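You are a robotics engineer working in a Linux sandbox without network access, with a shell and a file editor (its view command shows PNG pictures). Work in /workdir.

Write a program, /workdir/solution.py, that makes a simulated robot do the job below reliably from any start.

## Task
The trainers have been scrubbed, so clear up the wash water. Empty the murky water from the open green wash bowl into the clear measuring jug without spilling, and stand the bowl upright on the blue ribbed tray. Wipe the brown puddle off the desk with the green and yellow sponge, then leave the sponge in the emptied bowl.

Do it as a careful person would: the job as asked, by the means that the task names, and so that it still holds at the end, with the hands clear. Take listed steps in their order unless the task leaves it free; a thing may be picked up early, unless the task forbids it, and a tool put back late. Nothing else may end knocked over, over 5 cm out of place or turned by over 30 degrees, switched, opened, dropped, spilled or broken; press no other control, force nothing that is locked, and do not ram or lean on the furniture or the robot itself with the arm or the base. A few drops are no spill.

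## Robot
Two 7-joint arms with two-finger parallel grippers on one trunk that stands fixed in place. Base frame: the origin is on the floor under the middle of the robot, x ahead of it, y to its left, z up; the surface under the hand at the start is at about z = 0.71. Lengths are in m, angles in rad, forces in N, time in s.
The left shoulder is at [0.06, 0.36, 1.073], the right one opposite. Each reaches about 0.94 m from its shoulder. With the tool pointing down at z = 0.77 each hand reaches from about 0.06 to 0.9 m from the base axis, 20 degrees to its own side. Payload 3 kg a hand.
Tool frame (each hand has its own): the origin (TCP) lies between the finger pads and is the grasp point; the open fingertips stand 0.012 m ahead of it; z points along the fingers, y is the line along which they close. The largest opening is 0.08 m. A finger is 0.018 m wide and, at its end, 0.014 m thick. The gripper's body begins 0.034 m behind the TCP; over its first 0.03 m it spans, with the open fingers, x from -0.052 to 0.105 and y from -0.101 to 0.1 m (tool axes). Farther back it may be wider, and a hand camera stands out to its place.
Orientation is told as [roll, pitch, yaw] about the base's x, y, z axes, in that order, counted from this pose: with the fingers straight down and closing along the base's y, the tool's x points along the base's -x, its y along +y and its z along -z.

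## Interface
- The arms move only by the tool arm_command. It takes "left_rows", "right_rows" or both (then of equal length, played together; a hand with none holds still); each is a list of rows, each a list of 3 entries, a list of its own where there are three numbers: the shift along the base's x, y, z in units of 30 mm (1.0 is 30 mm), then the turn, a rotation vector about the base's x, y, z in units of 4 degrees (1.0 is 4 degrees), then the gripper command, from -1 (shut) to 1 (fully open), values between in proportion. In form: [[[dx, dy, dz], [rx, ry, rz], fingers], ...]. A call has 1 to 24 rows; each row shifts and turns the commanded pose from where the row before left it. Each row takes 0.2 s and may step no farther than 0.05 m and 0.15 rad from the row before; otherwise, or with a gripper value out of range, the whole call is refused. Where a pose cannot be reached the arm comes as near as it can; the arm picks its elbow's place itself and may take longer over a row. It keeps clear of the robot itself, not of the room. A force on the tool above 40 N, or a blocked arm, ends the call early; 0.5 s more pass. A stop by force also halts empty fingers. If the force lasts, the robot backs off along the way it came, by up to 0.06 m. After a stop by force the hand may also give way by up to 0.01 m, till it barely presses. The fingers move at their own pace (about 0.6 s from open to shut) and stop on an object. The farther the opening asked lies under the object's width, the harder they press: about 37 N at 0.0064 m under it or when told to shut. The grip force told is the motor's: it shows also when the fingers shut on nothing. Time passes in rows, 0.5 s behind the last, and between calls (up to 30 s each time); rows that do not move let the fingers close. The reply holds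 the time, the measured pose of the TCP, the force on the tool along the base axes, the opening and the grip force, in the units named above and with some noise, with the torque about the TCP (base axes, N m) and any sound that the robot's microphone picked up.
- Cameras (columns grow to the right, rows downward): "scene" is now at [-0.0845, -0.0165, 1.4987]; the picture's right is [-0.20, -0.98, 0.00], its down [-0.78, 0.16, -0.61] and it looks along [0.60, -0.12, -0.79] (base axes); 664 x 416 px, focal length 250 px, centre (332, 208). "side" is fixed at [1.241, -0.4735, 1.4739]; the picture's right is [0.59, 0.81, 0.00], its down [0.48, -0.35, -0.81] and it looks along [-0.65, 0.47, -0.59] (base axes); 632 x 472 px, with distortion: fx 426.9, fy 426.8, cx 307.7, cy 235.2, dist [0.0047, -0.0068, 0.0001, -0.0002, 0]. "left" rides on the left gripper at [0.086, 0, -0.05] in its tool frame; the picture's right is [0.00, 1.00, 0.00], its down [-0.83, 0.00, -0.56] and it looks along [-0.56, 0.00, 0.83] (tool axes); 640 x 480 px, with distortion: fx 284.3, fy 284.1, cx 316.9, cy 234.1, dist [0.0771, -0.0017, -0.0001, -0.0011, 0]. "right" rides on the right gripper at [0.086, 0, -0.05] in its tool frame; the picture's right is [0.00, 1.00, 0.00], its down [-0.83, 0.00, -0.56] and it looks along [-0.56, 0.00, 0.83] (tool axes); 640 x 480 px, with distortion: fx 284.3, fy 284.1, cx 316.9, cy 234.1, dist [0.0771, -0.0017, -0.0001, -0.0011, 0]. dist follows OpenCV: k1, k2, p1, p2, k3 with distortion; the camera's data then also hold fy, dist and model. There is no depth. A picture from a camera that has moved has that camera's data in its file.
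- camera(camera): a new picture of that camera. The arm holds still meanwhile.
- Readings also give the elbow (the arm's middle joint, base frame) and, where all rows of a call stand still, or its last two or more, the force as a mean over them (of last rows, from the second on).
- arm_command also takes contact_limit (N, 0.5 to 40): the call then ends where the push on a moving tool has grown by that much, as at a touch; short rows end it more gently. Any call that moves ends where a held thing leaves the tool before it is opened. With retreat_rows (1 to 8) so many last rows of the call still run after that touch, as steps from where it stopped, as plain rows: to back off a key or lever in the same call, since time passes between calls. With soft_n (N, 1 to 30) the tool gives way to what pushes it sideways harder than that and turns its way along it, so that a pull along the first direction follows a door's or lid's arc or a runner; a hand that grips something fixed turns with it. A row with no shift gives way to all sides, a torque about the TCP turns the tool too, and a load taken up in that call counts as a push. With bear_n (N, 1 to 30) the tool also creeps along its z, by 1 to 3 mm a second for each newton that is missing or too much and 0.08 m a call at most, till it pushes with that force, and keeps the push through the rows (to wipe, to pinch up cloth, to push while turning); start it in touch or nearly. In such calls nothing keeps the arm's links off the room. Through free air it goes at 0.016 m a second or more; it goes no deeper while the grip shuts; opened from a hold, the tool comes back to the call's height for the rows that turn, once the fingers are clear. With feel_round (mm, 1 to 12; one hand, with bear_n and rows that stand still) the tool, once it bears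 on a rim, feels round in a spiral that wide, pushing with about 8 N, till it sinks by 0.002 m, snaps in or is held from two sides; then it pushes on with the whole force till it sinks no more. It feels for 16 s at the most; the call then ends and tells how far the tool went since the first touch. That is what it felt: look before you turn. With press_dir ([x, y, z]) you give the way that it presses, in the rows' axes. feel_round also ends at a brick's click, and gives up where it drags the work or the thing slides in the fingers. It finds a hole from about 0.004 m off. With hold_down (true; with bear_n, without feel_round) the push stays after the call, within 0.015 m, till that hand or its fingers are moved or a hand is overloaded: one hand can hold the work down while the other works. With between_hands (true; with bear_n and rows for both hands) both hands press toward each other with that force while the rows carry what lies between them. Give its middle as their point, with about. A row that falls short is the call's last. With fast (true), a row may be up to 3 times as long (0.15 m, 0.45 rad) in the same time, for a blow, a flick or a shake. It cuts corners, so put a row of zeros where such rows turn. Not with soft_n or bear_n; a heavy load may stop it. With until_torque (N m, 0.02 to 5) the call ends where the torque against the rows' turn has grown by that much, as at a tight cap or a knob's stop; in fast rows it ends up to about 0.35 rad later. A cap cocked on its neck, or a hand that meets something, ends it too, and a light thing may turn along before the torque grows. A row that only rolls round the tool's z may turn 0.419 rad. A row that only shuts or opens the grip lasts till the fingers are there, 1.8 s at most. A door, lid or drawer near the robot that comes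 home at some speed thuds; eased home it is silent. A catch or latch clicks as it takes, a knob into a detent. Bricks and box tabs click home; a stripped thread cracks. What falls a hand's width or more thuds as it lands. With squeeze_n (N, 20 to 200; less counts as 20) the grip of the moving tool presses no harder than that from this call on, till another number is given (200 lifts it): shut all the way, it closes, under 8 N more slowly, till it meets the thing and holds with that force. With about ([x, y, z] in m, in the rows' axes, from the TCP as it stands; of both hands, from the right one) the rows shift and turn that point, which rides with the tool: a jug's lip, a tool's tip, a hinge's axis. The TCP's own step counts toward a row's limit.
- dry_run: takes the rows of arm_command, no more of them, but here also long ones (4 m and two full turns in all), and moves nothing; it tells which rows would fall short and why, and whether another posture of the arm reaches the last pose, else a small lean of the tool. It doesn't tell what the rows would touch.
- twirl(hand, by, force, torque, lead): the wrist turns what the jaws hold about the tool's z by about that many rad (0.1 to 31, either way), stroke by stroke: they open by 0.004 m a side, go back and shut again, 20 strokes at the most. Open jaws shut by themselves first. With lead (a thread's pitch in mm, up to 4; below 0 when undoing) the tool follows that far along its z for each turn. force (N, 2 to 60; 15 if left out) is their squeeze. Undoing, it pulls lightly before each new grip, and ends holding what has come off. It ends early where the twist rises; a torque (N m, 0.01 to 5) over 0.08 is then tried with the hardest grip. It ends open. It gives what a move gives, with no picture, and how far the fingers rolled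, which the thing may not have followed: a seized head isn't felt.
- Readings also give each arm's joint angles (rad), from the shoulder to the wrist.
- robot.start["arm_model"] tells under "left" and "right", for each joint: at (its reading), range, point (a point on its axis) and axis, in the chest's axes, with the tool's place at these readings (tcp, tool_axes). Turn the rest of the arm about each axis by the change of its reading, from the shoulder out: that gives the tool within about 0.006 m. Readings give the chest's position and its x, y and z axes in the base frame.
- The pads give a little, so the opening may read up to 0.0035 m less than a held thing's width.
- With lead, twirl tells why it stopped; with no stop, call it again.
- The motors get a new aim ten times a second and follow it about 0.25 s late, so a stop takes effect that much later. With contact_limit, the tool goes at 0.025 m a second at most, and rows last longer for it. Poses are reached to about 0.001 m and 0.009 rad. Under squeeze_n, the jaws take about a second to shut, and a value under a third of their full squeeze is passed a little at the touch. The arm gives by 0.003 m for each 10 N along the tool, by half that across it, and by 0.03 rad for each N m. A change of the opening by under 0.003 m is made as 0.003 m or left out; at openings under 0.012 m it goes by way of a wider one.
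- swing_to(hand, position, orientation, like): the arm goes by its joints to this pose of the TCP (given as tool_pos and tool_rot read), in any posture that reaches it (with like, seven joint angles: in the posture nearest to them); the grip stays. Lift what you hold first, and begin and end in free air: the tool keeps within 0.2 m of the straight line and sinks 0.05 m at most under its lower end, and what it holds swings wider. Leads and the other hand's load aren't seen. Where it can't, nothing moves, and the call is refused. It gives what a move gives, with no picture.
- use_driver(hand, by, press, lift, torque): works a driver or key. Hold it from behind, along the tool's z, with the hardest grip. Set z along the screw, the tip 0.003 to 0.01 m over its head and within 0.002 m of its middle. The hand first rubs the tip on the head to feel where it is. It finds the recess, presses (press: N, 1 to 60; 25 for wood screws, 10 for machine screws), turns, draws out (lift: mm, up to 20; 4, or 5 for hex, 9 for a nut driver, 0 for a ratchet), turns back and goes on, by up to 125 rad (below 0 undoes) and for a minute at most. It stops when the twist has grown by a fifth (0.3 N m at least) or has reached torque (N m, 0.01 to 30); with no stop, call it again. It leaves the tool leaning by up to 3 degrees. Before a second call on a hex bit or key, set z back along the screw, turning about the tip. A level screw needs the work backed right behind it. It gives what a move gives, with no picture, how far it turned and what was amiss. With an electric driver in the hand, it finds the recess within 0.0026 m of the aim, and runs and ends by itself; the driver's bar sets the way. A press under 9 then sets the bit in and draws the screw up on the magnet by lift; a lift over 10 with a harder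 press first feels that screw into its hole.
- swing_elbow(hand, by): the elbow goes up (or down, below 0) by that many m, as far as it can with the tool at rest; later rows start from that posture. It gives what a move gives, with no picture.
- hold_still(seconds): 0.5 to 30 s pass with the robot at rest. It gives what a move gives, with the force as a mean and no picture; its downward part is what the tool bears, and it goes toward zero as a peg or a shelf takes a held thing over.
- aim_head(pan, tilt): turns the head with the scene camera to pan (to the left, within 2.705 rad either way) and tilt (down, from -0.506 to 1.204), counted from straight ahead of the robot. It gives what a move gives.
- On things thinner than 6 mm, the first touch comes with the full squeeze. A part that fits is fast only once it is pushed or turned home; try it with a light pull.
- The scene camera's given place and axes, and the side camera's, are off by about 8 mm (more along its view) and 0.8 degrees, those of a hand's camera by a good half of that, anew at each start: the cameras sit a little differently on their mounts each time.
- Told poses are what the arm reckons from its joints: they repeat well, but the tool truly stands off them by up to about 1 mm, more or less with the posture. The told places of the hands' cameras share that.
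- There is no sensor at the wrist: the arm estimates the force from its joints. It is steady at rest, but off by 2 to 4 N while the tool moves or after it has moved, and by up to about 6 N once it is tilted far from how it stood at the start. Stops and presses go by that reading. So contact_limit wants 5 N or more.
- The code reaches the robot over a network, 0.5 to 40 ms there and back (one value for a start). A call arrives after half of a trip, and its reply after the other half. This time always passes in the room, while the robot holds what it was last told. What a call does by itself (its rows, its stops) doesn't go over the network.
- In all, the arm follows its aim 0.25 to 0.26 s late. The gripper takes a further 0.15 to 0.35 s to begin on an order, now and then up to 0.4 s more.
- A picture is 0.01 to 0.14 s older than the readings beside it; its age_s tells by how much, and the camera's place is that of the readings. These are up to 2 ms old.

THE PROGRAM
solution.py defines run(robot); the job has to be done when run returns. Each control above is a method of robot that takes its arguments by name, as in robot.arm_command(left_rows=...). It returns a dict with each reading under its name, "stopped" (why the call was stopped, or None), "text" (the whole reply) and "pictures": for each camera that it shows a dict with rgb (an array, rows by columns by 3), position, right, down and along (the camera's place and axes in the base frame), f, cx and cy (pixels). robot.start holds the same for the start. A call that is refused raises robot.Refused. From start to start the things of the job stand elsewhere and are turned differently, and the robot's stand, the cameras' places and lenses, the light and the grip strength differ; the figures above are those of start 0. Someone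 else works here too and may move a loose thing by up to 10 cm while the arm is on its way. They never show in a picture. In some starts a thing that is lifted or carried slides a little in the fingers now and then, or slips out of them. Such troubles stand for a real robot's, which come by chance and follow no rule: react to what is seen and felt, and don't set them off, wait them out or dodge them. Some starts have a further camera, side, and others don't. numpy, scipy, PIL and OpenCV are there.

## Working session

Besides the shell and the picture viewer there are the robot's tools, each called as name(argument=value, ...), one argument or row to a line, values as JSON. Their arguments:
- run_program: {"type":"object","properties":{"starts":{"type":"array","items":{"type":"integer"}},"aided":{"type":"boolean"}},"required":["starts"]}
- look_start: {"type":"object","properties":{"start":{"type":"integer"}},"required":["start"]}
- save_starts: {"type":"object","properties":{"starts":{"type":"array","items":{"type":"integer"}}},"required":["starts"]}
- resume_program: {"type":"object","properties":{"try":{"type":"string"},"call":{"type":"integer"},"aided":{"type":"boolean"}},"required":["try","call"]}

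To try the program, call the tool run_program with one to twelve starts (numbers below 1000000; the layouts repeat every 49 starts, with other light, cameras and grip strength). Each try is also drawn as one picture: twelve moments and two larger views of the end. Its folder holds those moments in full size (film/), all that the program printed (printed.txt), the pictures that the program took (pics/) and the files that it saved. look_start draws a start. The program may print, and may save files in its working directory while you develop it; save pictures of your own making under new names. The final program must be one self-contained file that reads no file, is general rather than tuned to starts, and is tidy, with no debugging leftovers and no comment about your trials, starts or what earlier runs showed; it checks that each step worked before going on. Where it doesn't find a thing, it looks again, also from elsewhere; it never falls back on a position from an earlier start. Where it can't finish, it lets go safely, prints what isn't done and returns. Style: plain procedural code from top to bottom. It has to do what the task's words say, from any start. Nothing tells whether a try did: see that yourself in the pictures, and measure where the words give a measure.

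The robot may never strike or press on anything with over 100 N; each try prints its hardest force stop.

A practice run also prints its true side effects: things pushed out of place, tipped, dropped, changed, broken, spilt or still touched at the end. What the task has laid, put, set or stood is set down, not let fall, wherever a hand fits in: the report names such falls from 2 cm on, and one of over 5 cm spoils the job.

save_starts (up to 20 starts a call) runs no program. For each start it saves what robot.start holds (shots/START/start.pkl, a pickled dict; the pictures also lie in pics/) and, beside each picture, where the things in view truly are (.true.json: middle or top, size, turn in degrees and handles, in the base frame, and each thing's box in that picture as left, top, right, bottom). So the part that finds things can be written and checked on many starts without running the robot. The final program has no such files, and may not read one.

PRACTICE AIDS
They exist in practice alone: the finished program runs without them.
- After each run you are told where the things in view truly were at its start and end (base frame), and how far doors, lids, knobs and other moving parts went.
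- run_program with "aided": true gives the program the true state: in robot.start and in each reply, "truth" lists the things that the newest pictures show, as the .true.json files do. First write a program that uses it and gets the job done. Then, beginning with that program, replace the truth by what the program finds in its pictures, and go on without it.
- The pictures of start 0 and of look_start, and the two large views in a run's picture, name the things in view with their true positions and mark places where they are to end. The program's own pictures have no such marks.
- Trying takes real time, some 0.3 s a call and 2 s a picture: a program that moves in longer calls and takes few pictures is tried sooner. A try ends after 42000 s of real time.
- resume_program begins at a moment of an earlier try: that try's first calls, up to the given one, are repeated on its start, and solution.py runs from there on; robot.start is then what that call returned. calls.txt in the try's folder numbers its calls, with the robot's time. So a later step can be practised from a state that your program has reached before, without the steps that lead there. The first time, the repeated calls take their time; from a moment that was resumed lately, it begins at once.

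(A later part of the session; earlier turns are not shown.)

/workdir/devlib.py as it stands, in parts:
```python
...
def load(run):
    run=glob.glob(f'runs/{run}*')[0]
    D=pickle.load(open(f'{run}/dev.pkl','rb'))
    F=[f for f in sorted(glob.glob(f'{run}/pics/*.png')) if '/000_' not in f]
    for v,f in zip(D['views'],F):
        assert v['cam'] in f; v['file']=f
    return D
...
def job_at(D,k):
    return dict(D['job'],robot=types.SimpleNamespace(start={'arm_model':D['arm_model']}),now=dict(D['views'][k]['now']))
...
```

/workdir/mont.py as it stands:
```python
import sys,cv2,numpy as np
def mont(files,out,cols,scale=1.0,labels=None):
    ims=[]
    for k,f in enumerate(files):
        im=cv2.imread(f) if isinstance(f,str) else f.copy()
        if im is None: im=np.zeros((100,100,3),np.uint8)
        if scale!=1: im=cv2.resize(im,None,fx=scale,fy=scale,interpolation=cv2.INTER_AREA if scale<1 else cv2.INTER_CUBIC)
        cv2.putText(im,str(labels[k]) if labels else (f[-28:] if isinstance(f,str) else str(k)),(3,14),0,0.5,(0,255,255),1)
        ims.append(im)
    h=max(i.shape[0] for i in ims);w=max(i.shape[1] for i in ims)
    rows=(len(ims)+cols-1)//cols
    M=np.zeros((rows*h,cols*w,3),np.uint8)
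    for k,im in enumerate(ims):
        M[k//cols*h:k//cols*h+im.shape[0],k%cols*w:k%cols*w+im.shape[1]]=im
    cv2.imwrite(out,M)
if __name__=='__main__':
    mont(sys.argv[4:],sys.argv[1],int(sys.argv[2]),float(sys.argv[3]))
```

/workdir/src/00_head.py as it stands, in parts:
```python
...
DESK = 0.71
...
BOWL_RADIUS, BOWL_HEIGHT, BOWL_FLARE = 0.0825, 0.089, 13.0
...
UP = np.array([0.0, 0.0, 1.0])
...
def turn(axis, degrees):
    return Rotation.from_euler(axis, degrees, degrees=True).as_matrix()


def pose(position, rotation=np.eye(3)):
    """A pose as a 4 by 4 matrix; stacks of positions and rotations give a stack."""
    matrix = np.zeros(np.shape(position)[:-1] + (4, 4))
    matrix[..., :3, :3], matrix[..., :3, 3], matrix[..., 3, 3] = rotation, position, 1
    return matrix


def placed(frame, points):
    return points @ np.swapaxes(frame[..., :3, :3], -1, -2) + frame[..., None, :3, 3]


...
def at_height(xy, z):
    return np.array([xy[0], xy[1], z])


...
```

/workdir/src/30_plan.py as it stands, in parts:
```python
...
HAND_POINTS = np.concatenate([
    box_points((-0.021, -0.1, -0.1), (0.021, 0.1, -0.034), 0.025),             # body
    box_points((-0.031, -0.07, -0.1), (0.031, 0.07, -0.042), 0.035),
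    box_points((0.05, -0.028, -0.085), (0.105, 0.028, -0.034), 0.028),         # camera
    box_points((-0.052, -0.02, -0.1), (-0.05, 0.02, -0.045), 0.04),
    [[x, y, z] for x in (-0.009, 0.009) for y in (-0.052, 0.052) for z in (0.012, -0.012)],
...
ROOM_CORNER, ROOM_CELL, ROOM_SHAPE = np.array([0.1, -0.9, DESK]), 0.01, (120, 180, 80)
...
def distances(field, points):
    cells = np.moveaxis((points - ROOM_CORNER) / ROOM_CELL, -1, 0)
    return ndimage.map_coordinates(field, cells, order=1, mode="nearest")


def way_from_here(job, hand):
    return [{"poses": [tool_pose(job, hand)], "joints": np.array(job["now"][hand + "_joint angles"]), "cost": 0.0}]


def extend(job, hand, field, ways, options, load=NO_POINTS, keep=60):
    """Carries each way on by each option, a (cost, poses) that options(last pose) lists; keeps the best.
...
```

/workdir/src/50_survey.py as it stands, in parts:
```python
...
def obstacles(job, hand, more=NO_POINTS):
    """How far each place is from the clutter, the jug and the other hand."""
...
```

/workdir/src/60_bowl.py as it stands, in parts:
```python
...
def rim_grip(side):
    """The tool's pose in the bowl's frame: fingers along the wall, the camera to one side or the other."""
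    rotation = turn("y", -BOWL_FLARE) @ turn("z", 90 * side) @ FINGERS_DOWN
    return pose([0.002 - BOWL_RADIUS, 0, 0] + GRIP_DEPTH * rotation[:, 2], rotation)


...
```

```bash
cd /workdir && cat src/60_bowl.py
```

```text
# ---------------------------------------------------------------- the bowl
# The bowl's frame lies in the middle of its rim; its x points to the pouring lip, opposite the fingers.

GRIP_DEPTH, RIM_OPENING = 0.024, 0.048
POUR_TILTS = np.linspace(22, 96, 25)[1:]


def rim_grip(side):
    """The tool's pose in the bowl's frame: fingers along the wall, the camera to one side or the other."""
    rotation = turn("y", -BOWL_FLARE) @ turn("z", 90 * side) @ FINGERS_DOWN
    return pose([0.002 - BOWL_RADIUS, 0, 0] + GRIP_DEPTH * rotation[:, 2], rotation)


def bowl_in_hand(grip):
    return placed(np.linalg.inv(grip), BOWL_POINTS)


def pouring_pose(job, direction, tilt):
    """The bowl with its lip just past the jug's middle and all of it a little above the jug's rim."""
    rotation, angle = turn("z", direction) @ turn("y", tilt), np.radians(tilt)
    under_lip = np.max(BOWL_WALL[:, 1] * np.cos(angle) - (BOWL_RADIUS - BOWL_WALL[:, 0]) * np.sin(angle))
    lip = at_height(job["jug"]["at"], DESK + JUG_HEIGHT + 0.012 + under_lip)
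    lip += np.interp(tilt, [45, 75], [0.016, 0.0]) * heading(direction)
    return pose(lip - BOWL_RADIUS * rotation[:, 0], rotation)


def direction_of(bowl):
    return np.degrees(np.arctan2(bowl[1, 0], bowl[0, 0]))


def ways_to_pour(job, field, ways, grip):
    """Adds a pose beside the jug that leaves it in the head's sight, and the pour from there."""
    sight = np.degrees(np.arctan2(job["jug"]["at"][1], job["jug"]["at"][0] + 0.08))

    def beside_jug(_):
        return [(3 * ramp(abs(off), 80, 40) + 3 * ramp(abs(off), 60, 40),
                 [pose(0.02 * UP - 0.05 * heading(sight + off)) @ pouring_pose(job, sight + off, 0) @ grip])
                for off in range(-160, 181, 20)]

    def tipping(tool):
        direction = direction_of(tool @ np.linalg.inv(grip))
        return [(0, [pouring_pose(job, direction, tilt) @ grip for tilt in (0, 50, 102)])]

    ways = extend(job, "left", field, ways, beside_jug, bowl_in_hand(grip), keep=300)
    return extend(job, "left", field, ways, tipping)


def ways_to_lift(job, field, ways, grip):
    """Adds the lift to the height of the pour, with a step aside if something hangs over the bowl."""
    top = JUG_HEIGHT + 0.032

    def lifts(tool):
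        asides = [(size * heading(angle), low) for size in (0.06, 0.12) for angle in (110, 180, 250) for low in (0.03, 0.11)]
        return [(0, [raised(tool, 0.03), pose(aside + low * UP) @ tool, pose(aside + top * UP) @ tool])
                for aside, low in [(np.zeros(3), 0.11)] + asides]

    return extend(job, "left", field, ways, lifts, bowl_in_hand(grip))


def plan_grip(job):
    """The best grip on the rim from which the bowl can also be lifted and, if it is full, poured out."""
    field, best = obstacles(job, "left"), []
    rim = at_height(job["bowl"]["at"], floor_under(job, job["bowl"]["at"]) + BOWL_HEIGHT)
    for grip in (rim_grip(1), rim_grip(-1)):
        holds = [pose(rim, turn("z", direction)) @ grip for direction in range(-156, 157, 12)]
        ways = extend(job, "left", field, way_from_here(job, "left"),
                      lambda _: [(0, [hold @ pose(-0.17 * UP), hold @ pose(-0.08 * UP), hold]) for hold in holds])
        ways = ways_to_lift(job, field, ways, grip)
        if not job["poured"]:
            ways = ways_to_pour(job, field, ways, grip)
        best += [dict(way, grip=grip) for way in ways[:1]]
    return min(best, key=lambda way: way["cost"], default=None)


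def rim_in_fingers(job, view):
    """How the held bowl lies off the meant grip, as its rim shows in the hand's camera: a pose in the tool's frame."""
    tool = tool_pose(job, "left")
    rim = placed(np.linalg.inv(job["meant grip"]), round_points([(BOWL_RADIUS - 0.0015, -0.001)], 180))
    along_v, along_u = np.gradient(blur(np.log(view["rgb"] + 20.0), 1.5), axis=(0, 1))
    edges = ((along_u + 1j * along_v) ** 2).sum(2)
    edges *= shrink(view["clear"], 3) / (np.abs(edges) + 0.015 ** 2)
    edges = blur(edges.real, 5) + 1j * blur(edges.imag, 5)
    slides, rolls = np.mgrid[-0.008:0.0281:0.001, -12:12.1:1.5].reshape(2, -1)
    shifts = pose(slides[:, None] * UP, turn("y", rolls[:, None]))
    pixels = project(view, placed(tool @ shifts, rim)) @ [1, 1j]
    across = 1j * (np.roll(pixels, -1, 1) - np.roll(pixels, 1, 1))
    fit = ndimage.map_coordinates(edges, [pixels.imag, pixels.real], order=1) * np.exp(-2j * np.angle(across))
    scores = (fit.real * np.minimum(np.abs(across), 20)).sum(1) * (1 - (rolls / 30) ** 2)
    return shifts[scores.argmax()]


def note_grip(job, view):
    """Allows for the bowl having slid in the fingers since they shut; tells whether that changes the grip."""
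    slid = rim_in_fingers(job, view) @ np.linalg.inv(job["rim at first"])
    grip = job["meant grip"] @ np.linalg.inv(slid)
    shift, twist = step_between(job["grip"], grip)
    changed = np.linalg.norm(shift) > 0.0025 or np.linalg.norm(twist) > 0.05
    if changed:
        job["grip"] = grip
    return changed


def take_bowl(job):
    for _ in range(5):
        way = plan_grip(job)
        if way:
            high, above, hold, *lift = way["poses"][1:7]
            job["opening"]["left"] = RIM_OPENING
            go(job, "left", [high, above])
            seen, jug = find_again(job, "bowl", [look(job, "left")]), seen_by_head(job, "jug")
            jug_moved = jug and apart(jug["at"], job["jug"]["at"]) > 0.015
            if seen and apart(seen["at"], job["bowl"]["at"]) < 0.012 and not jug_moved:
                nearer = pose(at_height(seen["at"] - job["bowl"]["at"], 0))
                hold, job["bowl"] = nearer @ hold, seen
                go(job, "left", [hold @ pose(-0.045 * UP)], CAREFUL)
                if not creep(job, "left", hold):
                    set_fingers(job, "left", SHUT)
                    if grips_something(job, "left") and job["now"]["left_grip_width"] < 0.012:
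                        job["meant grip"] = job["grip"] = way["grip"]
                        job["rim at first"] = rim_in_fingers(job, look(job, "left"))
                        job["way back"]["left"] = [hold] + [nearer @ step for step in lift]
                        go(job, "left", job["way back"]["left"][1:], STEADY)
                        return
                    set_fingers(job, "left", RIM_OPENING)
            go(job, "left", [above, high], CAREFUL)
        look_again(job, "left", ("bowl", "jug"))
    raise GiveUp("the bowl could not be taken")


def water_share(job, view):
    """How much of the held bowl's lower wall shows the water's colour in the hand's camera."""
    wall = round_points([(0.068, -0.052), (0.066, -0.058)], 60)
    u, v = project(view, placed(tool_pose(job, "left") @ np.linalg.inv(job["grip"]), wall)).T
    redness, blueness = tints(blur(view["rgb"], 2))
    return ndimage.map_coordinates(1.0 * ((redness > -0.02) & (blueness < -0.35)), [v, u], order=0).mean()


def tilt_bowl(job, direction, tilts):
    poses = [pouring_pose(job, direction, tilt) @ job["grip"] for tilt in tilts]
    stopped = play(job, "left", poses)
    if stopped or np.linalg.norm(step_between(tool_pose(job, "left"), poses[-1])[1]) > 0.15:
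        raise GiveUp(f"the bowl could not be tilted ({stopped or 'out of reach'})")


def line_up_with_jug(job):
    """Brings the lip over the jug, tilted short of pouring; gives the direction and the pose beside the jug."""
    hidden = False
    for _ in range(6):
        start = tool_pose(job, "left")
        for way in ways_to_pour(job, obstacles(job, "left"), way_from_here(job, "left"), job["grip"]):
            rows = rows_through(job, "left", way["poses"][1:])
            if "left hand would fall short" not in job["robot"].dry_run(left_rows=rows):
                break
        else:
            raise GiveUp("the jug is out of reach")
        beside = way["poses"][1]
        direction = direction_of(beside @ np.linalg.inv(job["grip"]))
        go(job, "left", [beside], STEADY)
        seen = seen_by_head(job, "jug")
        if not seen and not hidden:
            go(job, "left", [start], STEADY)
            hidden = not note_place(job, "jug", seen_by_head(job, "jug") or search(job, "jug", "right"), 0.008)
            continue
        if seen and note_place(job, "jug", seen, 0.006):
            continue
        note_grip(job, look(job, "left"))
        go(job, "left", [pouring_pose(job, direction, 0) @ job["grip"]], STEADY)
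        tilt_bowl(job, direction, np.linspace(0, 22, 11)[1:])
        seen = seen_by_head(job, "jug")
        if not seen or apart(seen["at"], job["jug"]["at"]) < 0.015:
            if note_grip(job, look(job, "left")):
                go(job, "left", [pouring_pose(job, direction, 22) @ job["grip"]], STEADY)
            return direction, beside
        tilt_bowl(job, direction, np.linspace(22, 0, 11)[1:])
        go(job, "left", [beside], STEADY)
    raise GiveUp("the jug doesn't stay in its place")


def pour(job):
    """Pours in one brisk sweep, since a slow stream runs down the bowl's wall."""
    for _ in range(2):
        direction, beside = line_up_with_jug(job)
        tilt_bowl(job, direction, POUR_TILTS)
        tilt_bowl(job, direction, np.linspace(96, 102, 4)[1:])
        job["now"] = job["robot"].hold_still(seconds=2.0)
        tilt_bowl(job, direction, np.linspace(102, 0, 25)[1:])
        go(job, "left", [beside], CAREFUL)
        view = look(job, "left")
        note_grip(job, view)
        job["poured"] = water_share(job, view) < 0.1
        if job["poured"]:
            return
    raise GiveUp("water stays in the bowl")


def ways_to_tray(job):
    rim = at_height(job["tray"]["at"], DESK + TRAY_FLOOR + BOWL_HEIGHT)
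    places = [rim] + [rim + 0.035 * heading(angle) for angle in range(0, 360, 60)]
    stands = [(40 * apart(place, rim) + 80 * max(0.25 - apart(place, job["puddle"].mean(0)), 0),
               pose(place, turn("z", direction)) @ job["grip"]) for place in places for direction in range(0, 360, 20)]

    def spots(tool):
        return [(cost, [raised(stand, tool[2, 3] - stand[2, 3]), raised(stand, 0.04), stand]) for cost, stand in stands]

    return extend(job, "left", obstacles(job, "left"), way_from_here(job, "left"), spots, bowl_in_hand(job["grip"]))


def set_bowl_down(job, stand):
    """Lowers the bowl till it stands, lets go and draws the hand out."""
    go(job, "left", [raised(stand, 0.02)], CAREFUL)
    creep(job, "left", raised(stand, -0.012))
    job["bowl"] = {"at": (tool_pose(job, "left") @ np.linalg.inv(job["grip"]))[:2, 3]}
    release(job, "left", RIM_OPENING)
    go(job, "left", [tool_pose(job, "left") @ pose(-0.08 * UP)], CAREFUL)


def stand_bowl(job):
    for _ in range(4):
        ways = ways_to_tray(job)
        if not ways:
            raise GiveUp("the tray is out of reach")
        above, low, stand = ways[0]["poses"][1:]
        go(job, "left", [above], CAREFUL)
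        if not note_place(job, "tray", seen_by_head(job, "tray") or search(job, "tray", "right"), 0.025):
            break
    go(job, "left", [low], CAREFUL)
    bowl = stand @ np.linalg.inv(job["grip"])
    note_grip(job, look(job, "left"))
    set_bowl_down(job, bowl @ job["grip"])
    job["head offset"]["bowl"] = job["head offset"]["tray"]
    seen = find_again(job, "bowl", [look(job, "left")])
    go(job, "left", [raised(tool_pose(job, "left"), 0.15)])
    job["opening"]["left"] = OPEN
    park(job, "left")
    job["bowl"] = seen or search(job, "bowl", "left")
    if not on_tray(job, job["bowl"]["at"], 0.06):
        raise GiveUp("the bowl doesn't stand on the tray")
```

```bash
cd /workdir && cat src/70_sponge.py src/90_run.py; cat build.sh; cat dev.py; cat devlib.py
```

```text
# ---------------------------------------------------------------- the sponge

SPONGE_GRIP, SPONGE_SQUEEZED = 0.028, 0.04                 # the TCP's height over the sponge's foot; the opening
SPONGE_POINTS = box_points((-0.045, -0.03, -0.004), (0.045, 0.03, SPONGE_GRIP))
SPONGE_OUTLINE = box_points((-0.06, -0.042, -0.015), (0.062, 0.042, 0.042), 0.2)


def standing_bowl(job):
    return round_points([(radius, TRAY_FLOOR + BOWL_HEIGHT - depth) for radius, depth in BOWL_WALL], 50) \
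        + at_height(job["bowl"]["at"], DESK)


def ways_to_sponge(job):
    """Grips across the sponge's width; those off its middle, askew or leaning are for tight places."""
    at = job["sponge"]["at"]
    sponge = pose(at_height(at, floor_under(job, at) + SPONGE_GRIP), turn("z", job["sponge"]["heading"]))
    holds = [(150 * abs(along) + abs(askew) / 6 + abs(lean) / 3,
              sponge @ pose([along, 0, 0], turn("z", flip + askew) @ turn("x", lean) @ FINGERS_DOWN))
             for flip in (0, 180) for along in (0, -0.01, 0.01, -0.02, 0.02)
             for askew in (0, -12, 12) for lean in (0, -8, 8, -15, 15)]
    return extend(job, "right", obstacles(job, "right", standing_bowl(job)), way_from_here(job, "right"),
                  lambda _: [(cost, [raised(hold, 0.2), raised(hold, 0.09), hold]) for cost, hold in holds])


def take_sponge(job):
    for _ in range(5):
        look_again(job, "right", ("sponge",))
        ways = ways_to_sponge(job)
        if not ways:
            continue
        high, above, hold = ways[0]["poses"][1:]
        go(job, "right", [high, above])
        seen = find_again(job, "sponge", [look(job, "right")])
        if seen and apart(seen["at"], job["sponge"]["at"]) < 0.012:
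            hold, job["sponge"] = pose(at_height(seen["at"] - job["sponge"]["at"], 0)) @ hold, seen
            go(job, "right", [raised(hold, 0.045)], CAREFUL)
            if not creep(job, "right", hold):
                set_fingers(job, "right", SPONGE_SQUEEZED)
                if grips_something(job, "right"):
                    job["way back"]["right"] = [hold, raised(hold, 0.2)]
                    go(job, "right", [raised(hold, 0.04)], CAREFUL)
                    return
                set_fingers(job, "right", OPEN)
        go(job, "right", [high], CAREFUL)
    raise GiveUp("the sponge could not be taken")


def strokes(job, patch, yaw, gap):
    """Places that take the sponge to and fro over a patch, a gap short of the tray; the share that they miss."""
    half, axes = np.array(SPONGE_SIZE[:2]) / 2, turn("z", yaw)[:2, :2]
    low, high = (patch @ axes).min(0), (patch @ axes).max(0)
    corners = np.array([(0, 0), (0, 1), (0, -1), (1, -1), (1, 1), (0, 1), (0, -1), (-1, -1), (-1, 1), (0, 1), (0, 0)])
    corners = ((low + high) / 2 + corners * np.maximum((high - low) / 2 + 0.016 - half, [0.008, 0.028])) @ axes.T
    track = np.concatenate([corners[:1]] + [np.linspace(a, b, int(apart(a, b) / 0.01) + 2)[1:]
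                                            for a, b in zip(corners, corners[1:])])
    tray_axes = turn("z", job["tray"]["heading"])[:2, :2]
    offsets = (track - job["tray"]["at"]) @ tray_axes
    overlap = np.array(TRAY_SIZE) / 2 + np.abs(tray_axes.T @ axes) @ half + gap - np.abs(offsets)
    least = overlap.min(1, keepdims=True)
    track += (np.sign(offsets) * (overlap == least) * np.maximum(least, 0)) @ tray_axes.T
    covered = (np.abs((patch[::3, None] - track) @ axes) < half - 0.007).all(2).any(1)
    return track, 1 - covered.mean()


def plan_wipe(job, patch, gap):
    """The way to the patch, no higher than need be, and the heading and track for wiping it."""
    tool, plans, options = tool_pose(job, "right"), [], []
    for yaw in job["tray"]["heading"] + np.arange(0, 360, 15):
        track, missed = strokes(job, patch, yaw, gap)
        outermost = track[(track @ heading(yaw + np.arange(45, 360, 90))[:, :2].T).argmax(0)]
        lows = [hand_at(at_height(place, DESK + SPONGE_GRIP - 0.004), yaw) for place in (track[0], *outermost)]
        for height in (0.06, 0.13, 0.2):
            above = raised(lows[0], height)
            plans.append((yaw, track))
            options.append((150 * missed, [raised(tool, max(above[2, 3] - tool[2, 3], 0)), above, *lows]))
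    ways = extend(job, "right", obstacles(job, "right", standing_bowl(job)), way_from_here(job, "right"),
                  lambda _: options, SPONGE_POINTS)
    if not ways:
        raise GiveUp("there is no room to wipe")
    return ways[0]["poses"][1:4], *plans[ways[0]["choice"]]


def brown_remains(job, yaw):
    """What is left of the puddle, seen from above it, past the held sponge."""
    middle = job["puddle"].mean(0)
    go(job, "right", [raised(tool_pose(job, "right"), 0.1),
                      hand_at(at_height(middle, DESK + 0.24), yaw) @ pose([-0.035, 0, 0])], CAREFUL)
    reach = np.abs(job["puddle"] - middle).max() + 0.05
    return brown_patches([look(job, "right", SPONGE_OUTLINE)], around(middle, reach))


def wipe(job):
    patch = job["puddle"]
    for attempt in range(4):
        for name in ("jug", "tray"):
            note_place(job, name, seen_by_head(job, name) or job[name], 0.02)
        (*carry, low), yaw, track = plan_wipe(job, patch, 0.004 - 0.006 * attempt)
        go(job, "right", [*carry, raised(low, 0.01)], CAREFUL)
        play(job, "right", [tool_pose(job, "right")] * 6, bear_n=6)
        for first in range(0, len(track), 24):
            level = tool_pose(job, "right")[2, 3]
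            if play(job, "right", [hand_at(at_height(place, level), yaw) for place in track[first:first + 24]], bear_n=6):
                break
        remains = brown_remains(job, yaw)
        if not remains:
            return
        patch = np.concatenate(remains)
    print("Not done: some of the puddle may be left")


def sponge_is_in_bowl(job, views):
    area, floor = around(job["bowl"]["at"], 0.04), floor_under(job, job["bowl"]["at"]) + 0.008
    return any(find(name, views, area, floor) for name in ("sponge", "upturned sponge"))


def leave_sponge(job):
    """Lowers the sponge into the bowl till the hand's body is just above the rim, and lets go."""
    note_place(job, "bowl", seen_by_head(job, "bowl") or search(job, "bowl", "left"), 0.012)
    for _ in range(4):
        rim = at_height(job["bowl"]["at"], floor_under(job, job["bowl"]["at"]) + BOWL_HEIGHT)
        tool, lowest = tool_pose(job, "right"), [hand_at(rim - 0.03 * UP, yaw) for yaw in range(-90, 181, 15)]
        rise = raised(tool, max(rim[2] + 0.08 - tool[2, 3], 0))
        ways = extend(job, "right", obstacles(job, "right"), way_from_here(job, "right"),
                      lambda _: [(0, [rise, raised(low, 0.11), low]) for low in lowest])
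        if not ways:
            raise GiveUp("the bowl is out of the right hand's reach")
        _, _, above, low = ways[0]["poses"]
        go(job, "right", [rise, above], CAREFUL)
        if not note_place(job, "bowl", seen_by_head(job, "bowl") or job["bowl"], 0.012):
            break
    go(job, "right", [raised(low, 0.03)], CAREFUL)
    creep(job, "right", low)
    release(job, "right", 0.072)
    go(job, "right", [raised(low, 0.17)], CAREFUL)
    views = [look(job, "right")]
    park(job, "right")
    if not sponge_is_in_bowl(job, views) and not sponge_is_in_bowl(job, views_from(job, "right", LOOKOUTS[2:3])):
        raise GiveUp("the sponge is not to be seen in the bowl")


# ---------------------------------------------------------------- the job

def recover(job, hand):
    """After a slip: draws the hand up and out, and notes where to look for the thing."""
    tool = tool_pose(job, hand)
    release(job, hand, RIM_OPENING if hand == "left" else OPEN)
    go(job, hand, [raised(tool, max(DESK + 0.25 - tool[2, 3], 0.05))], CAREFUL)
    if hand == "left":
        job["bowl"] = {"at": (tool @ np.linalg.inv(job["grip"]))[:2, 3]}
        look_again(job, hand, ("bowl", "jug"))
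    else:
        job["sponge"], job["sponge fell"] = dict(job["sponge"], at=tool[:2, 3]), True
        park(job, hand)


def put_back(job):
    """Sets what a hand still holds down where it came from, or right below if that fails, and lets go."""
    for hand, (stand, *way) in list(job["way back"].items()):
        try:
            try:
                level = pose(tool_pose(job, hand)[:3, 3], way[-1][:3, :3])
                go(job, hand, [raised(tool_pose(job, hand), 0.08), raised(level, 0.08), *way[::-1], raised(stand, 0.02)], STEADY)
            except GiveUp:
                pass
            here = tool_pose(job, hand)
            creep(job, hand, raised(here, stand[2, 3] - here[2, 3] - 0.003))
        except (Slipped, job["robot"].Refused):
            pass
        release(job, hand, RIM_OPENING if hand == "left" else 0.072)
        glide(job, hand, tool_pose(job, hand) @ pose(-0.12 * UP), CAREFUL)


def run(robot):
    job = {"robot": robot, "now": robot.start, "opening": {"left": OPEN, "right": OPEN}, "way back": {},
           "mount": {camera: np.zeros(6) for camera in ("scene", "left", "right")}, "clutter": {},
           "poured": False, "sponge fell": False}
    steps = [("emptying the bowl into the jug", "left", take_bowl, pour),
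             ("standing the bowl on the tray", "left", take_bowl, stand_bowl),
             ("wiping up the puddle", "right", take_sponge, wipe),
             ("leaving the sponge in the bowl", "right", take_sponge, leave_sponge)]
    try:
        survey(job)
        for _ in range(len(steps) + 6):
            _, hand, take, use = steps[0]
            try:
                if hand not in job["way back"]:
                    take(job)
                use(job)
                steps.pop(0)
            except Slipped:
                recover(job, hand)
                if use is leave_sponge and sponge_is_in_bowl(job, views_from(job, hand, LOOKOUTS[2:3])):
                    steps.pop(0)
            if not steps:
                return
        raise GiveUp("things keep slipping out of the fingers")
    except (GiveUp, robot.Refused) as trouble:
        put_back(job)
        print(f"Not done: {', '.join(step[0] for step in steps)}; {trouble}")
#!/bin/bash
cd /workdir; cat src/*.py > solution.py; [ "$1" = dev ] && cat dev.py >> solution.py; python3 -c "import solution" && wc -l solution.py


# ======== development hooks
import pickle as _pk, time as _tm
_LOG=[]; _VIEWS=[]; _JOB={}
def _log(*a): _LOG.append(' '.join(str(x) for x in a))
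def _wrap(name,after):
    f=globals()[name]
    def g(*a,**k):
        t=_tm.time(); r=f(*a,**k); after(r,_tm.time()-t,*a,**k); return r
    globals()[name]=g
np.set_printoptions(suppress=True,precision=4,linewidth=200)
def _look(job,camera,held=None):
    rep=job['robot'].camera(camera=camera); p=rep['pictures'][camera]
    v=make_view(p,job['mount'][camera],([] if camera=='scene' else finger_corners(job['now'][camera+'_grip_width']))+([] if held is None else [held]))
    import sys; who=sys._getframe(1).f_code.co_name
    _VIEWS.append({'cam':camera,'who':who,'pic':{k:x for k,x in p.items() if k!='rgb'},'mount':job['mount'][camera].copy(),'truth':rep.get('truth'),'now':{k:x for k,x in job['now'].items() if k not in('pictures','truth','text','arm_model')},'grip':job.get('meant grip'),'used':job.get('grip')})
    T={t['name']:t for t in rep.get('truth') or []}
    _log('LOOK',len(_VIEWS)-1,camera,who,job['now']['time'],*[f"| {n[-4:]} {T[n].get('centre',T[n].get('top'))} {T[n].get('tilt','')} {T[n].get('yaw','')}" for n in('wash bowl','measuring jug','drying tray','sponge') if n in T])
    return v
look=_look
def _p(r,t,job,hand,poses,**o):
    n=job['now']; _log('  play',hand,len(poses),o or '','t',n['time'],n[hand+'_tool_pos'],np.round(np.degrees(n[hand+'_tool_rot'])).tolist(),'F',n[hand+'_wrist_force'],'T',n[hand+'_torque'],'w',n[hand+'_grip_width'],n[hand+'_grasp_force'],'q',np.round(n[hand+'_joint angles'],2).tolist(),(r or '')[:70],n.get('sound') or '')
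_wrap('play',_p)
_wrap('find',lambda r,t,name,views,*a:_log(' find',name,len(views),r and {k:np.round(x,4).tolist() for k,x in r.items()}))
_wrap('extend',lambda r,t,job,hand,*a,**k:_log(' extend',len(r),'%.1fs'%t,*([round(r[0]['cost'],2),np.round(r[0]['joints'],2)] if r else [])))
_wrap('find_rim',lambda r,t,*a:_log('   rim score %.2f'%r[1]))
_wrap('find_oblong',lambda r,t,*a:_log('   oblong score %.2f'%r[1]))
_wrap('rim_in_fingers',lambda r,t,*a:_log(' rim_in_fingers slide %.0f roll %.1f'%(r[2,3]*1000,np.degrees(np.arcsin(r[0,2])))))
_wrap('water_share',lambda r,t,*a:_log(' water %.2f'%r))
_wrap('brown_patches',lambda r,t,*a:_log(' brown',[(len(p),p.mean(0).round(3).tolist()) for p in r[:4]]))
for _n in('survey','take_bowl','pour','stand_bowl','take_sponge','wipe','leave_sponge','recover','put_back','look_again'):
    def _mk(n):
        f=globals()[n]
        def g(job,*a,**k):
            _JOB['job']=job; _log('==',n,job['now']['time']); return f(job,*a,**k)
        globals()[n]=g
    _mk(_n)
_run=run
def run(robot):
    try: _run(robot)
    finally:
        open('log.txt','w').write('\n'.join(_LOG)+'\n')
        j=_JOB['job']
        _pk.dump({'views':_VIEWS,'job':{k:v for k,v in j.items() if k not in('robot','now')},'arm_model':robot.start.get('arm_model')},open('dev.pkl','wb'))
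import pickle,glob,types,time,os
exec(''.join(open(f).read() for f in sorted(glob.glob('src/*.py'))))
from mont import mont
np.set_printoptions(suppress=True,precision=4,linewidth=180)
def load(run):
    run=glob.glob(f'runs/{run}*')[0]
    D=pickle.load(open(f'{run}/dev.pkl','rb'))
    F=[f for f in sorted(glob.glob(f'{run}/pics/*.png')) if '/000_' not in f]
    for v,f in zip(D['views'],F):
        assert v['cam'] in f; v['file']=f
    return D
def view(D,k,cal=True):
    v=D['views'][k]; p=dict(v['pic'],rgb=cv2.imread(v['file'])[:,:,::-1])
    return make_view(p,D['job']['mount'][v['cam']] if cal else np.zeros(6),[] if v['cam']=='scene' else finger_corners(v['now'][v['cam']+'_grip_width']))
def tru(D,k,name):
    for t in D['views'][k]['truth'] or []:
        if t['name']==name: return t
def job_at(D,k):
    return dict(D['job'],robot=types.SimpleNamespace(start={'arm_model':D['arm_model']}),now=dict(D['views'][k]['now']))
def cloud_image(P,marks=(),s=0.003):
    P=P[np.argsort(P[:,2])]; im=np.zeros((int(1.05/s),int(1.5/s),3),np.uint8)
    for p,c in zip(P,cv2.applyColorMap(np.clip((P[:,2]-0.71)/0.3*255,0,255).astype(np.uint8)[:,None],cv2.COLORMAP_JET)[:,0]):
        cv2.circle(im,(int((0.7-p[1])/s),int((1.2-p[0])/s)),1,[int(x) for x in c],-1)
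    for c,r in marks: cv2.circle(im,(int((0.7-c[1])/s),int((1.2-c[0])/s)),int(r/s),(255,255,255),1)
    return im
```

```bash
cd /workdir && cat t5.py; ls runs; cat runs/017_start106*/log.txt | cut -c1-220 | head -80
```

```text
from devlib import *
D=load('017_start106'); j=D['job']; print(j['jug'],j['bowl'])
m=[(j['bowl']['at'],.0825),(j['jug']['at'],.058)]
im=cloud_image(j['clutter']['left'],m,0.0015)[:480,130:620]
mont([im,cv2.imread(D['views'][0]['file'])],'v/a.png',2)
003_start0
004_start0
005_start0
006_start0
007_start0
008_start0
009_start0
010_start0
011_start0
012_start0
013_start0
014_start50
014_start57
014_start58
014_start65
014_start66
014_start69
014_start76
014_start85
015_start0
015_start57
015_start65
015_start85
016_start0
016_start101
016_start102
016_start103
016_start104
016_start105
016_start65
016_start85
017_start101
017_start106
017_start107
017_start108
017_start109
017_start110
017_start111
017_start112
017_start113
017_start65
== survey 0.0
  play right 12  t 4.0 [0.4197, -0.4203, 1.1495] [0.0, -0.0, 45.0] F [0.1, 1.2, 1.0] T [-0.17, 0.25, -0.1] w 0.0799 0.0 q [0.22, -0.65, -0.31, 2.45, -0.19, 1.32, -0.76]  
  play left 4  t 5.3 [0.5396, 0.3202, 1.1594] [-0.0, -15.0, 0.0] F [0.7, 0.2, -0.8] T [-0.05, 0.14, 0.18] w 0.0799 0.1 q [0.04, -0.4, 0.04, 2.33, -0.0, 0.94, 0.08]  
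LOOK 0 left views_from 5.3 | bowl [0.879, 0.242, 0.755] 0 -90.0 |  jug [0.679, 0.269, 0.782] 0 148.0 | tray [0.359, -0.008, 0.717]  -178.0 | onge [0.631, -0.367, 0.726]  
  play left 3  t 6.5 [0.5603, 0.2668, 1.1798] [0.0, -15.0, 0.0] F [0.7, 0.5, -0.6] T [-0.12, 0.2, 0.04] w 0.0799 0.1 q [0.07, -0.32, 0.12, 2.2, -0.02, 1.0, 0.19]  
LOOK 1 left views_from 6.5 | bowl [0.879, 0.242, 0.755] 0 -90.0 |  jug [0.679, 0.269, 0.782] 0 148.0 | tray [0.359, -0.008, 0.717]  -178.0 | onge [0.631, -0.367, 0.726]  
  play left 7  t 8.4 [0.49, 0.2673, 1.1408] [0.0, 14.0, 0.0] F [0.8, -1.3, 1.0] T [0.1, 0.05, 0.24] w 0.0799 0.1 q [0.08, -0.22, 0.1, 2.09, 0.06, 1.51, 0.17]  
LOOK 2 left views_from 8.4 | bowl [0.879, 0.242, 0.755] 0 -90.0 |  jug [0.679, 0.269, 0.782] 0 148.0 | tray [0.359, -0.008, 0.717]  -178.0 | onge [0.631, -0.367, 0.726]  
  play left 3  t 9.5 [0.4647, 0.3196, 1.1302] [-0.0, 14.0, 0.0] F [0.3, -1.4, 0.1] T [-0.02, 0.11, 0.23] w 0.0799 0.1 q [0.04, -0.31, 0.04, 2.22, 0.03, 1.48, 0.08]  
LOOK 3 left views_from 9.5 | bowl [0.879, 0.242, 0.755] 0 -90.0 |  jug [0.679, 0.269, 0.782] 0 148.0 | tray [0.359, -0.008, 0.717]  -178.0 | onge [0.631, -0.367, 0.726]  
  play left 9  t 11.8 [0.5504, 0.1803, 1.0002] [0.0, 0.0, 0.0] F [0.7, 0.7, 1.3] T [-0.16, 0.32, 0.11] w 0.0799 0.1 q [0.15, 0.01, 0.2, 2.24, -0.01, 0.89, 0.36]  
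LOOK 4 left views_from 11.8 | bowl [0.879, 0.242, 0.755] 0 -90.0 |  jug [0.679, 0.269, 0.782] 0 148.0 | tray [0.359, -0.008, 0.719] 0 -178.0 | onge [0.631, -0.367, 0.726]  
  play left 19  t 16.2 [0.5994, 0.2196, 0.9995] [-0.0, 0.0, -90.0] F [0.0, -1.2, 0.3] T [-0.18, 0.03, 0.05] w 0.0799 0.1 q [0.06, 0.11, 0.2, 2.12, -0.03, 0.91, -1.3]  
LOOK 5 left views_from 16.2 | bowl [0.879, 0.242, 0.755] 0 -90.0 |  jug [0.679, 0.269, 0.782] 0 148.0 | tray [0.359, -0.008, 0.719] 0 -178.0 | onge [0.631, -0.367, 0.726]  
  play left 17  t 20.1 [0.6503, 0.1807, 1.0404] [-0.0, -0.0, -170.0] F [0.2, 1.5, 0.1] T [-0.35, -0.01, 0.23] w 0.0799 0.3 q [0.0, 0.25, 0.32, 1.84, -0.09, 1.08, -2.62]  
LOOK 6 left views_from 20.1 | bowl [0.879, 0.242, 0.755] 0 -90.0 |  jug [0.679, 0.269, 0.782] 0 148.0 | tray [0.359, -0.008, 0.717]  -178.0 | onge [0.631, -0.367, 0.726]  
  play left 14  t 23.4 [0.5349, 0.3002, 1.0949] [0.0, -0.0, -108.0] F [1.5, -1.1, 0.7] T [-0.02, 0.08, 0.06] w 0.0799 0.1 q [-0.1, -0.23, 0.21, 2.26, 0.05, 1.11, -1.8]  
  play left 14  t 26.7 [0.4195, 0.4196, 1.15] [0.0, 0.0, -45.0] F [2.0, 0.3, 0.0] T [-0.25, 0.19, 0.23] w 0.0799 0.1 q [-0.36, -0.63, 0.16, 2.45, 0.09, 1.31, -1.03]  
  play right 11  t 30.6 [0.5402, -0.3204, 1.1599] [0.0, -15.0, -0.0] F [-1.0, -0.9, 0.5] T [-0.07, -0.2, -0.09] w 0.0799 0.1 q [0.16, -0.39, -0.06, 2.33, -0.05, 0.95, 0.12]  
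LOOK 7 right views_from 30.6 | bowl [0.879, 0.242, 0.755] 0 -90.0 |  jug [0.679, 0.269, 0.782] 0 148.0 | tray [0.359, -0.008, 0.717]  -178.0 | onge [0.631, -0.367, 0.726]  
  play right 3  t 31.7 [0.5599, -0.2667, 1.1795] [-0.0, -15.0, -0.0] F [0.8, -0.8, 0.8] T [0.02, 0.31, 0.19] w 0.0799 0.0 q [0.18, -0.31, 0.02, 2.2, -0.06, 1.0, 0.23]  
LOOK 8 right views_from 31.7 | bowl [0.879, 0.242, 0.755] 0 -90.0 |  jug [0.679, 0.269, 0.782] 0 148.0 | tray [0.359, -0.008, 0.717]  -178.0 | onge [0.631, -0.367, 0.726]  
  play right 7  t 33.6 [0.4896, -0.267, 1.1404] [-0.0, 14.0, 0.0] F [1.2, 0.5, 0.4] T [-0.24, 0.29, -0.11] w 0.0799 0.1 q [0.2, -0.22, -0.0, 2.1, 0.04, 1.5, 0.18]  
LOOK 9 right views_from 33.6 | bowl [0.879, 0.242, 0.755] 0 -90.0 |  jug [0.679, 0.269, 0.782] 0 148.0 | tray [0.359, -0.008, 0.717]  -178.0 | onge [0.631, -0.367, 0.726]  
  play right 3  t 34.8 [0.4649, -0.3199, 1.1294] [-0.0, 14.0, 0.0] F [0.4, 1.8, 0.6] T [-0.34, 0.24, -0.06] w 0.0799 0.1 q [0.15, -0.31, -0.06, 2.22, 0.0, 1.48, 0.1]  
LOOK 10 right views_from 34.8 | bowl [0.879, 0.242, 0.755] 0 -90.0 |  jug [0.679, 0.269, 0.782] 0 148.0 | tray [0.359, -0.008, 0.717]  -178.0 | onge [0.631, -0.367, 0.726]  
  play right 9  t 37.1 [0.5505, -0.1805, 1.0005] [0.0, 0.0, 0.0] F [-1.3, -1.2, 0.9] T [0.1, 0.09, 0.0] w 0.0799 0.0 q [0.26, 0.01, 0.09, 2.25, 0.01, 0.88, 0.34]  
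LOOK 11 right views_from 37.1 | bowl [0.879, 0.242, 0.755] 0 -90.0 |  jug [0.679, 0.269, 0.782] 0 148.0 | tray [0.359, -0.008, 0.719] 0 -178.0 | onge [0.631, -0.367, 0.726]  
  play right 19  t 41.4 [0.6005, -0.2203, 1.0003] [0.0, 0.0, 90.0] F [0.0, -0.4, 1.5] T [0.09, 0.22, -0.15] w 0.0799 0.2 q [0.16, 0.11, 0.09, 2.12, -0.01, 0.91, -1.31]  
LOOK 12 right views_from 41.4 | bowl [0.879, 0.242, 0.755] 0 -90.0 |  jug [0.679, 0.269, 0.782] 0 148.0 | tray [0.359, -0.008, 0.719] 0 -178.0 | onge [0.631, -0.367, 0.726]  
  play right 17  t 45.4 [0.6495, -0.1797, 1.04] [-0.0, 0.0, 170.0] F [-0.9, -0.2, 0.1] T [-0.07, 0.03, -0.03] w 0.0799 0.0 q [0.09, 0.23, 0.22, 1.85, -0.05, 1.06, -2.64]  
LOOK 13 right views_from 45.4 | bowl [0.879, 0.242, 0.755] 0 -90.0 |  jug [0.679, 0.269, 0.782] 0 148.0 | tray [0.359, -0.008, 0.717]  -178.0 | onge [0.631, -0.367, 0.726]  
  play right 14  t 48.7 [0.5352, -0.2999, 1.095] [-0.0, -0.0, 107.0] F [0.8, 0.2, -0.2] T [-0.07, 0.2, -0.15] w 0.0799 0.1 q [-0.0, -0.23, 0.12, 2.26, 0.04, 1.1, -1.78]  
  play right 14  t 52.0 [0.42, -0.42, 1.1499] [1.0, 0.0, 45.0] F [0.3, 1.0, 0.5] T [-0.14, 0.14, -0.05] w 0.0799 0.1 q [-0.21, -0.61, 0.04, 2.45, 0.02, 1.31, -0.97]  
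   rim score 0.72
 find bowl 12 {'at': [0.8794, 0.2446]}
   rim score 0.61
 find jug 12 {'at': [0.6894, 0.2621]}
   oblong score 0.90
 find tray 12 {'at': [0.3563, -0.0086], 'heading': 2.0}
   oblong score 0.83
 find sponge 12 {'at': [0.6301, -0.367], 'heading': -80.0}
 brown [(2229, [0.622, -0.154])]
LOOK 14 scene note_head_offsets 52.0 | bowl [0.879, 0.242, 0.755] 0 -90.0 |  jug [0.679, 0.269, 0.782] 0 148.0 | tray [0.359, -0.008, 0.717]  -178.0 | onge [0.631, -0.367, 0.726]  
   rim score 0.60
 find bowl 1 {'at': [0.8608, 0.2528]}
   rim score 0.57
 find jug 1 {'at': [0.6761, 0.2683]}
   oblong score 0.94
 find tray 1 {'at': [0.3499, 0.0037], 'heading': 2.0}
   oblong score 0.90
 find sponge 1 {'at': [0.6175, -0.347], 'heading': -80.0}
== take_bowl 52.0
 extend 1 0.1s 10.45 [ 0.11  1.31  0.35  0.78 -0.63  1.09 -3.16]
 extend 0 0.0s
 extend 0 0.0s
 extend 0 0.0s
 extend 1 0.2s 8.09 [-0.11  1.23  0.24  0.92 -0.01  0.94 -2.86]
 extend 0 0.0s
 extend 0 0.0s
 extend 0 0.0s
== look_again 52.0
  play left 10  t 60.2 [0.5405, 0.3195, 1.1602] [-0.0, -15.0, -0.0] F [0.3, 0.6, 0.0] T [-0.18, 0.01, 0.06] w 0.0799 0.0 q [-0.44, -0.44, 0.47, 2.32, 0.24, 0.97, -0.1]  
LOOK 15 left views_from 60.2 | bowl [0.879, 0.242, 0.755] 0 -90.0 |  jug [0.679, 0.269, 0.782] 0 148.0 | tray [0.359, -0.008, 0.717]  -178.0 | onge [0.631, -0.367, 0.726]  
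  play left 3  t 61.4 [0.5601, 0.2672, 1.1801] [1.0, -15.0, 0.0] F [-0.1, 0.3, -0.7] T [-0.17, 0.02, -0.03] w 0.0799 0.1 q [-0.48, -0.39, 0.6, 2.2, 0.21, 1.02, 0.03]  
LOOK 16 left views_from 61.4 | bowl [0.879, 0.242, 0.755] 0 -90.0 |  jug [0.679, 0.269, 0.782] 0 148.0 | tray [0.359, -0.008, 0.717]  -178.0 | onge [0.631, -0.367, 0.726]  
  play left 7  t 63.3 [0.4898, 0.2673, 1.1404] [-1.0, 14.0, 0.0] F [1.0, -0.8, 1.1] T [0.04, 0.01, 0.23] w 0.0799 0.0 q [-0.46, -0.27, 0.59, 2.1, 0.18, 1.51, 0.06]  
LOOK 17 left views_from 63.3 | bowl [0.879, 0.242, 0.755] 0 -90.0 |  jug [0.679, 0.269, 0.782] 0 148.0 | tray [0.359, -0.008, 0.717]  -178.0 | onge [0.631, -0.367, 0.726]  
  play left 3  t 64.4 [0.4642, 0.3201, 1.1299] [0.0, 14.0, -0.0] F [1.6, -1.4, 0.9] T [0.08, 0.17, 0.19] w 0.0799 0.0 q [-0.48, -0.36, 0.5, 2.21, 0.16, 1.5, -0.06]  
LOOK 18 left views_from 64.4 | bowl [0.879, 0.242, 0.755] 0 -90.0 |  jug [0.679, 0.269, 0.782] 0 148.0 | tray [0.359, -0.008, 0.717]  -178.0 | onge [0.631, -0.367, 0.726]  
  play left 10  t 67.0 [0.4208, 0.4197, 1.15] [0.0, 0.0, -45.0] F [1.7, -1.9, 0.7] T [0.03, 0.23, 0.12] w 0.0799 0.1 q [-0.38, -0.62, 0.18, 2.45, 0.1, 1.31, -1.04]  
   rim score 0.79
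 find bowl 4 {'at': [0.88, 0.2451]}
   rim score 0.62
 find jug 4 {'at': [0.6897, 0.2629]}
 extend 1 0.0s 10.43 [ 0.11  1.31  0.37  0.77 -0.65  1.09 -3.16]
 extend 0 0.0s
 extend 0 0.0s
 extend 0 0.0s
 extend 1 0.1s 7.8 [-0.12  1.23  0.25  0.91 -0.03  0.95 -2.85]
```

```bash
cd /workdir && cat > t8.py <<'EOF'
from devlib import *
import sys
D=load(sys.argv[1]); k=int(sys.argv[2]) if len(sys.argv)>2 else 14
job=job_at(D,k); print(job['jug'],job['bowl'])
field=obstacles(job,'left')
rim = at_height(job["bowl"]["at"], DESK + BOWL_HEIGHT)
from scipy.spatial import cKDTree
C=job['clutter']['left']; T=cKDTree(C)
for side in (1,-1):
    grip=rim_grip(side)
    for d in range(-180,180,12):
        hold=pose(rim,turn('z',d))@grip
        out=[]
        for g in (hold@pose(-0.17*UP),hold@pose(-0.08*UP),hold):
            P=placed(g,HAND_POINTS); r=distances(field,P); i=r.argmin(); dc,ic=T.query(P[i])
            out.append('%3.0f %s'%(r.min()*1000, ('C'+str(C[ic].round(2))) if dc<r.min()+0.008 else 'J'))
        w=extend(job,'left',np.ones(ROOM_SHAPE,np.float32),way_from_here(job,'left'),lambda _:[(0,[hold@pose(-0.17*UP),hold@pose(-0.08*UP),hold])])
        print(side,d,'reach' if w else 'NO   ', ' | '.join(out))
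EOF
python3 t8.py 017_start106
```

```text
{'at': array([0.6894, 0.2621])} {'at': array([0.8798, 0.245 ])}
1 -180 NO      4 C[1.11 0.22 1.02] |   4 C[1.09 0.22 0.93] |   0 C[0.99 0.3  0.8 ]
1 -168 NO      1 C[1.04 0.22 1.1 ] |   5 C[1.04 0.22 1.1 ] |   0 C[1.03 0.31 0.83]
1 -156 NO     23 C[1.05 0.23 1.1 ] |   5 C[1.01 0.31 0.83] |   0 C[1.   0.32 0.82]
1 -144 NO     38 C[0.93 0.21 0.99] |  10 C[1.   0.32 0.82] |   0 C[0.99 0.29 0.81]
1 -132 NO     44 C[0.93 0.21 0.99] |  28 C[0.99 0.32 0.82] |   3 C[0.99 0.29 0.81]
1 -120 NO     50 C[0.93 0.21 0.99] |  50 C[0.93 0.21 0.99] |  13 C[0.99 0.31 0.81]
1 -108 NO     57 C[0.93 0.21 0.99] |  47 J |  20 J
1 -96 NO     63 C[0.93 0.21 0.99] |  35 J |   0 J
1 -84 NO     69 C[0.93 0.21 0.99] |  24 J |   0 J
1 -72 reach  75 C[0.93 0.21 0.99] |  21 J |   0 J
1 -60 reach  73 J |  20 J |   0 J
1 -48 reach  59 J |  11 J |   0 J
1 -36 reach  58 J |   0 J |   0 J
1 -24 reach  58 C[0.73 0.31 0.86] |   0 J |   0 J
1 -12 reach  58 C[0.72 0.3  0.86] |   0 J |   0 J
1 0 NO     58 C[0.74 0.25 0.86] |   0 J |   0 J
1 12 NO     58 C[0.73 0.22 0.86] |   0 C[0.74 0.23 0.83] |   0 J
1 24 NO     58 C[0.73 0.21 0.86] |   0 J |   0 J
1 36 NO     58 C[0.93 0.21 0.99] |   8 J |   0 J
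1 48 reach  51 C[0.93 0.21 0.99] |  29 J |   0 J
1 60 reach  45 C[0.93 0.21 0.99] |  39 J |  13 C[0.84 0.09 0.8 ]
1 72 NO     37 C[0.95 0.16 0.98] |  28 C[0.85 0.09 0.81] |   1 C[0.85 0.09 0.79]
1 84 NO     17 C[0.95 0.16 0.98] |  27 C[0.85 0.09 0.81] |   1 C[0.88 0.12 0.75]
1 96 NO      6 C[0.96 0.16 0.98] |  18 C[0.95 0.16 1.06] |   1 C[0.9  0.12 0.75]
1 108 NO      1 C[0.96 0.17 0.98] |   5 C[0.95 0.17 0.98] |   0 C[0.95 0.1  0.79]
1 120 NO      0 C[0.98 0.17 1.11] |   2 C[0.96 0.19 0.98] |   0 C[0.94 0.13 0.78]
1 132 NO      0 C[0.96 0.19 0.98] |   0 C[0.94 0.2  0.99] |   6 C[0.94 0.21 0.99]
1 144 NO      0 C[0.96 0.19 0.98] |   6 C[1.   0.21 1.1 ] |   0 C[1.01 0.28 0.81]
1 156 NO      0 C[0.96 0.19 0.98] |   0 C[0.94 0.2  0.99] |   1 C[1.03 0.29 0.83]
1 168 NO      0 C[1.1  0.22 0.95] |   2 C[1.09 0.22 0.93] |   2 C[0.95 0.18 0.98]
-1 -180 NO      4 C[1.11 0.22 1.02] |   4 C[1.09 0.22 0.93] |   5 C[1.   0.28 0.81]
-1 -168 NO      1 C[1.04 0.22 1.1 ] |   5 C[1.04 0.22 1.1 ] |   0 C[1.03 0.31 0.83]
-1 -156 NO     22 C[1.09 0.21 1.02] |   5 C[1.01 0.31 0.83] |   0 C[1.   0.32 0.82]
-1 -144 NO     33 C[1.08 0.22 0.97] |  10 C[1.   0.32 0.82] |   0 C[0.99 0.29 0.81]
-1 -132 NO     44 C[0.93 0.21 0.99] |  28 C[0.99 0.32 0.82] |   0 C[0.99 0.29 0.8 ]
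-1 -120 NO     50 C[0.93 0.21 0.99] |  26 C[1.05 0.3  0.86] |   1 C[1.03 0.29 0.83]
-1 -108 NO     57 C[0.93 0.21 0.99] |  48 C[1.05 0.3  0.86] |   2 C[1.01 0.29 0.81]
-1 -96 NO     63 C[0.93 0.21 0.99] |  60 C[0.93 0.21 0.99] |   1 C[0.99 0.29 0.82]
-1 -84 NO     69 C[0.93 0.21 0.99] |  53 J |  12 C[0.99 0.31 0.82]
-1 -72 reach  75 C[0.93 0.21 0.99] |  41 J |  15 J
-1 -60 reach  73 J |  32 J |   0 J
-1 -48 reach  59 J |  11 J |   0 J
-1 -36 reach  58 J |   0 J |   0 J
-1 -24 reach  58 C[0.73 0.3  0.86] |   0 J |   0 C[0.69 0.31 0.85]
-1 -12 reach  58 C[0.74 0.26 0.86] |   0 J |   0 J
-1 0 reach  58 C[0.73 0.22 0.86] |   0 C[0.74 0.24 0.83] |   0 J
-1 12 reach  58 C[0.73 0.21 0.86] |   0 J |   0 J
-1 24 reach  58 J |   0 J |   0 J
-1 36 reach  58 C[0.93 0.21 0.99] |   8 J |   0 J
-1 48 reach  51 C[0.93 0.21 0.99] |  20 J |   0 J
-1 60 reach  45 C[0.93 0.21 0.99] |  20 J |   0 J
-1 72 NO     39 C[0.93 0.21 0.99] |  21 J |   0 J
-1 84 NO     34 C[0.93 0.2  0.98] |  27 C[0.85 0.09 0.81] |   0 J
-1 96 NO     19 C[0.95 0.16 0.98] |  18 C[0.95 0.16 1.06] |   1 C[0.9  0.12 0.75]
-1 108 NO      8 C[0.97 0.16 0.99] |   5 C[0.95 0.17 0.98] |   0 C[0.95 0.1  0.79]
-1 120 NO      0 C[0.98 0.17 1.11] |   2 C[0.96 0.19 0.98] |   0 C[0.94 0.13 0.78]
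-1 132 NO      0 C[0.96 0.19 0.98] |   0 C[0.94 0.2  0.99] |   6 C[0.94 0.21 0.99]
-1 144 NO      0 C[0.96 0.19 0.98] |   6 C[1.   0.21 1.1 ] |   7 C[0.99 0.18 0.78]
-1 156 NO      0 C[0.96 0.19 0.98] |   0 C[0.94 0.2  0.99] |   3 C[0.94 0.1  0.8 ]
-1 168 NO      0 C[1.1  0.22 0.95] |   2 C[1.09 0.22 0.93] |   2 C[0.95 0.18 0.98]
```

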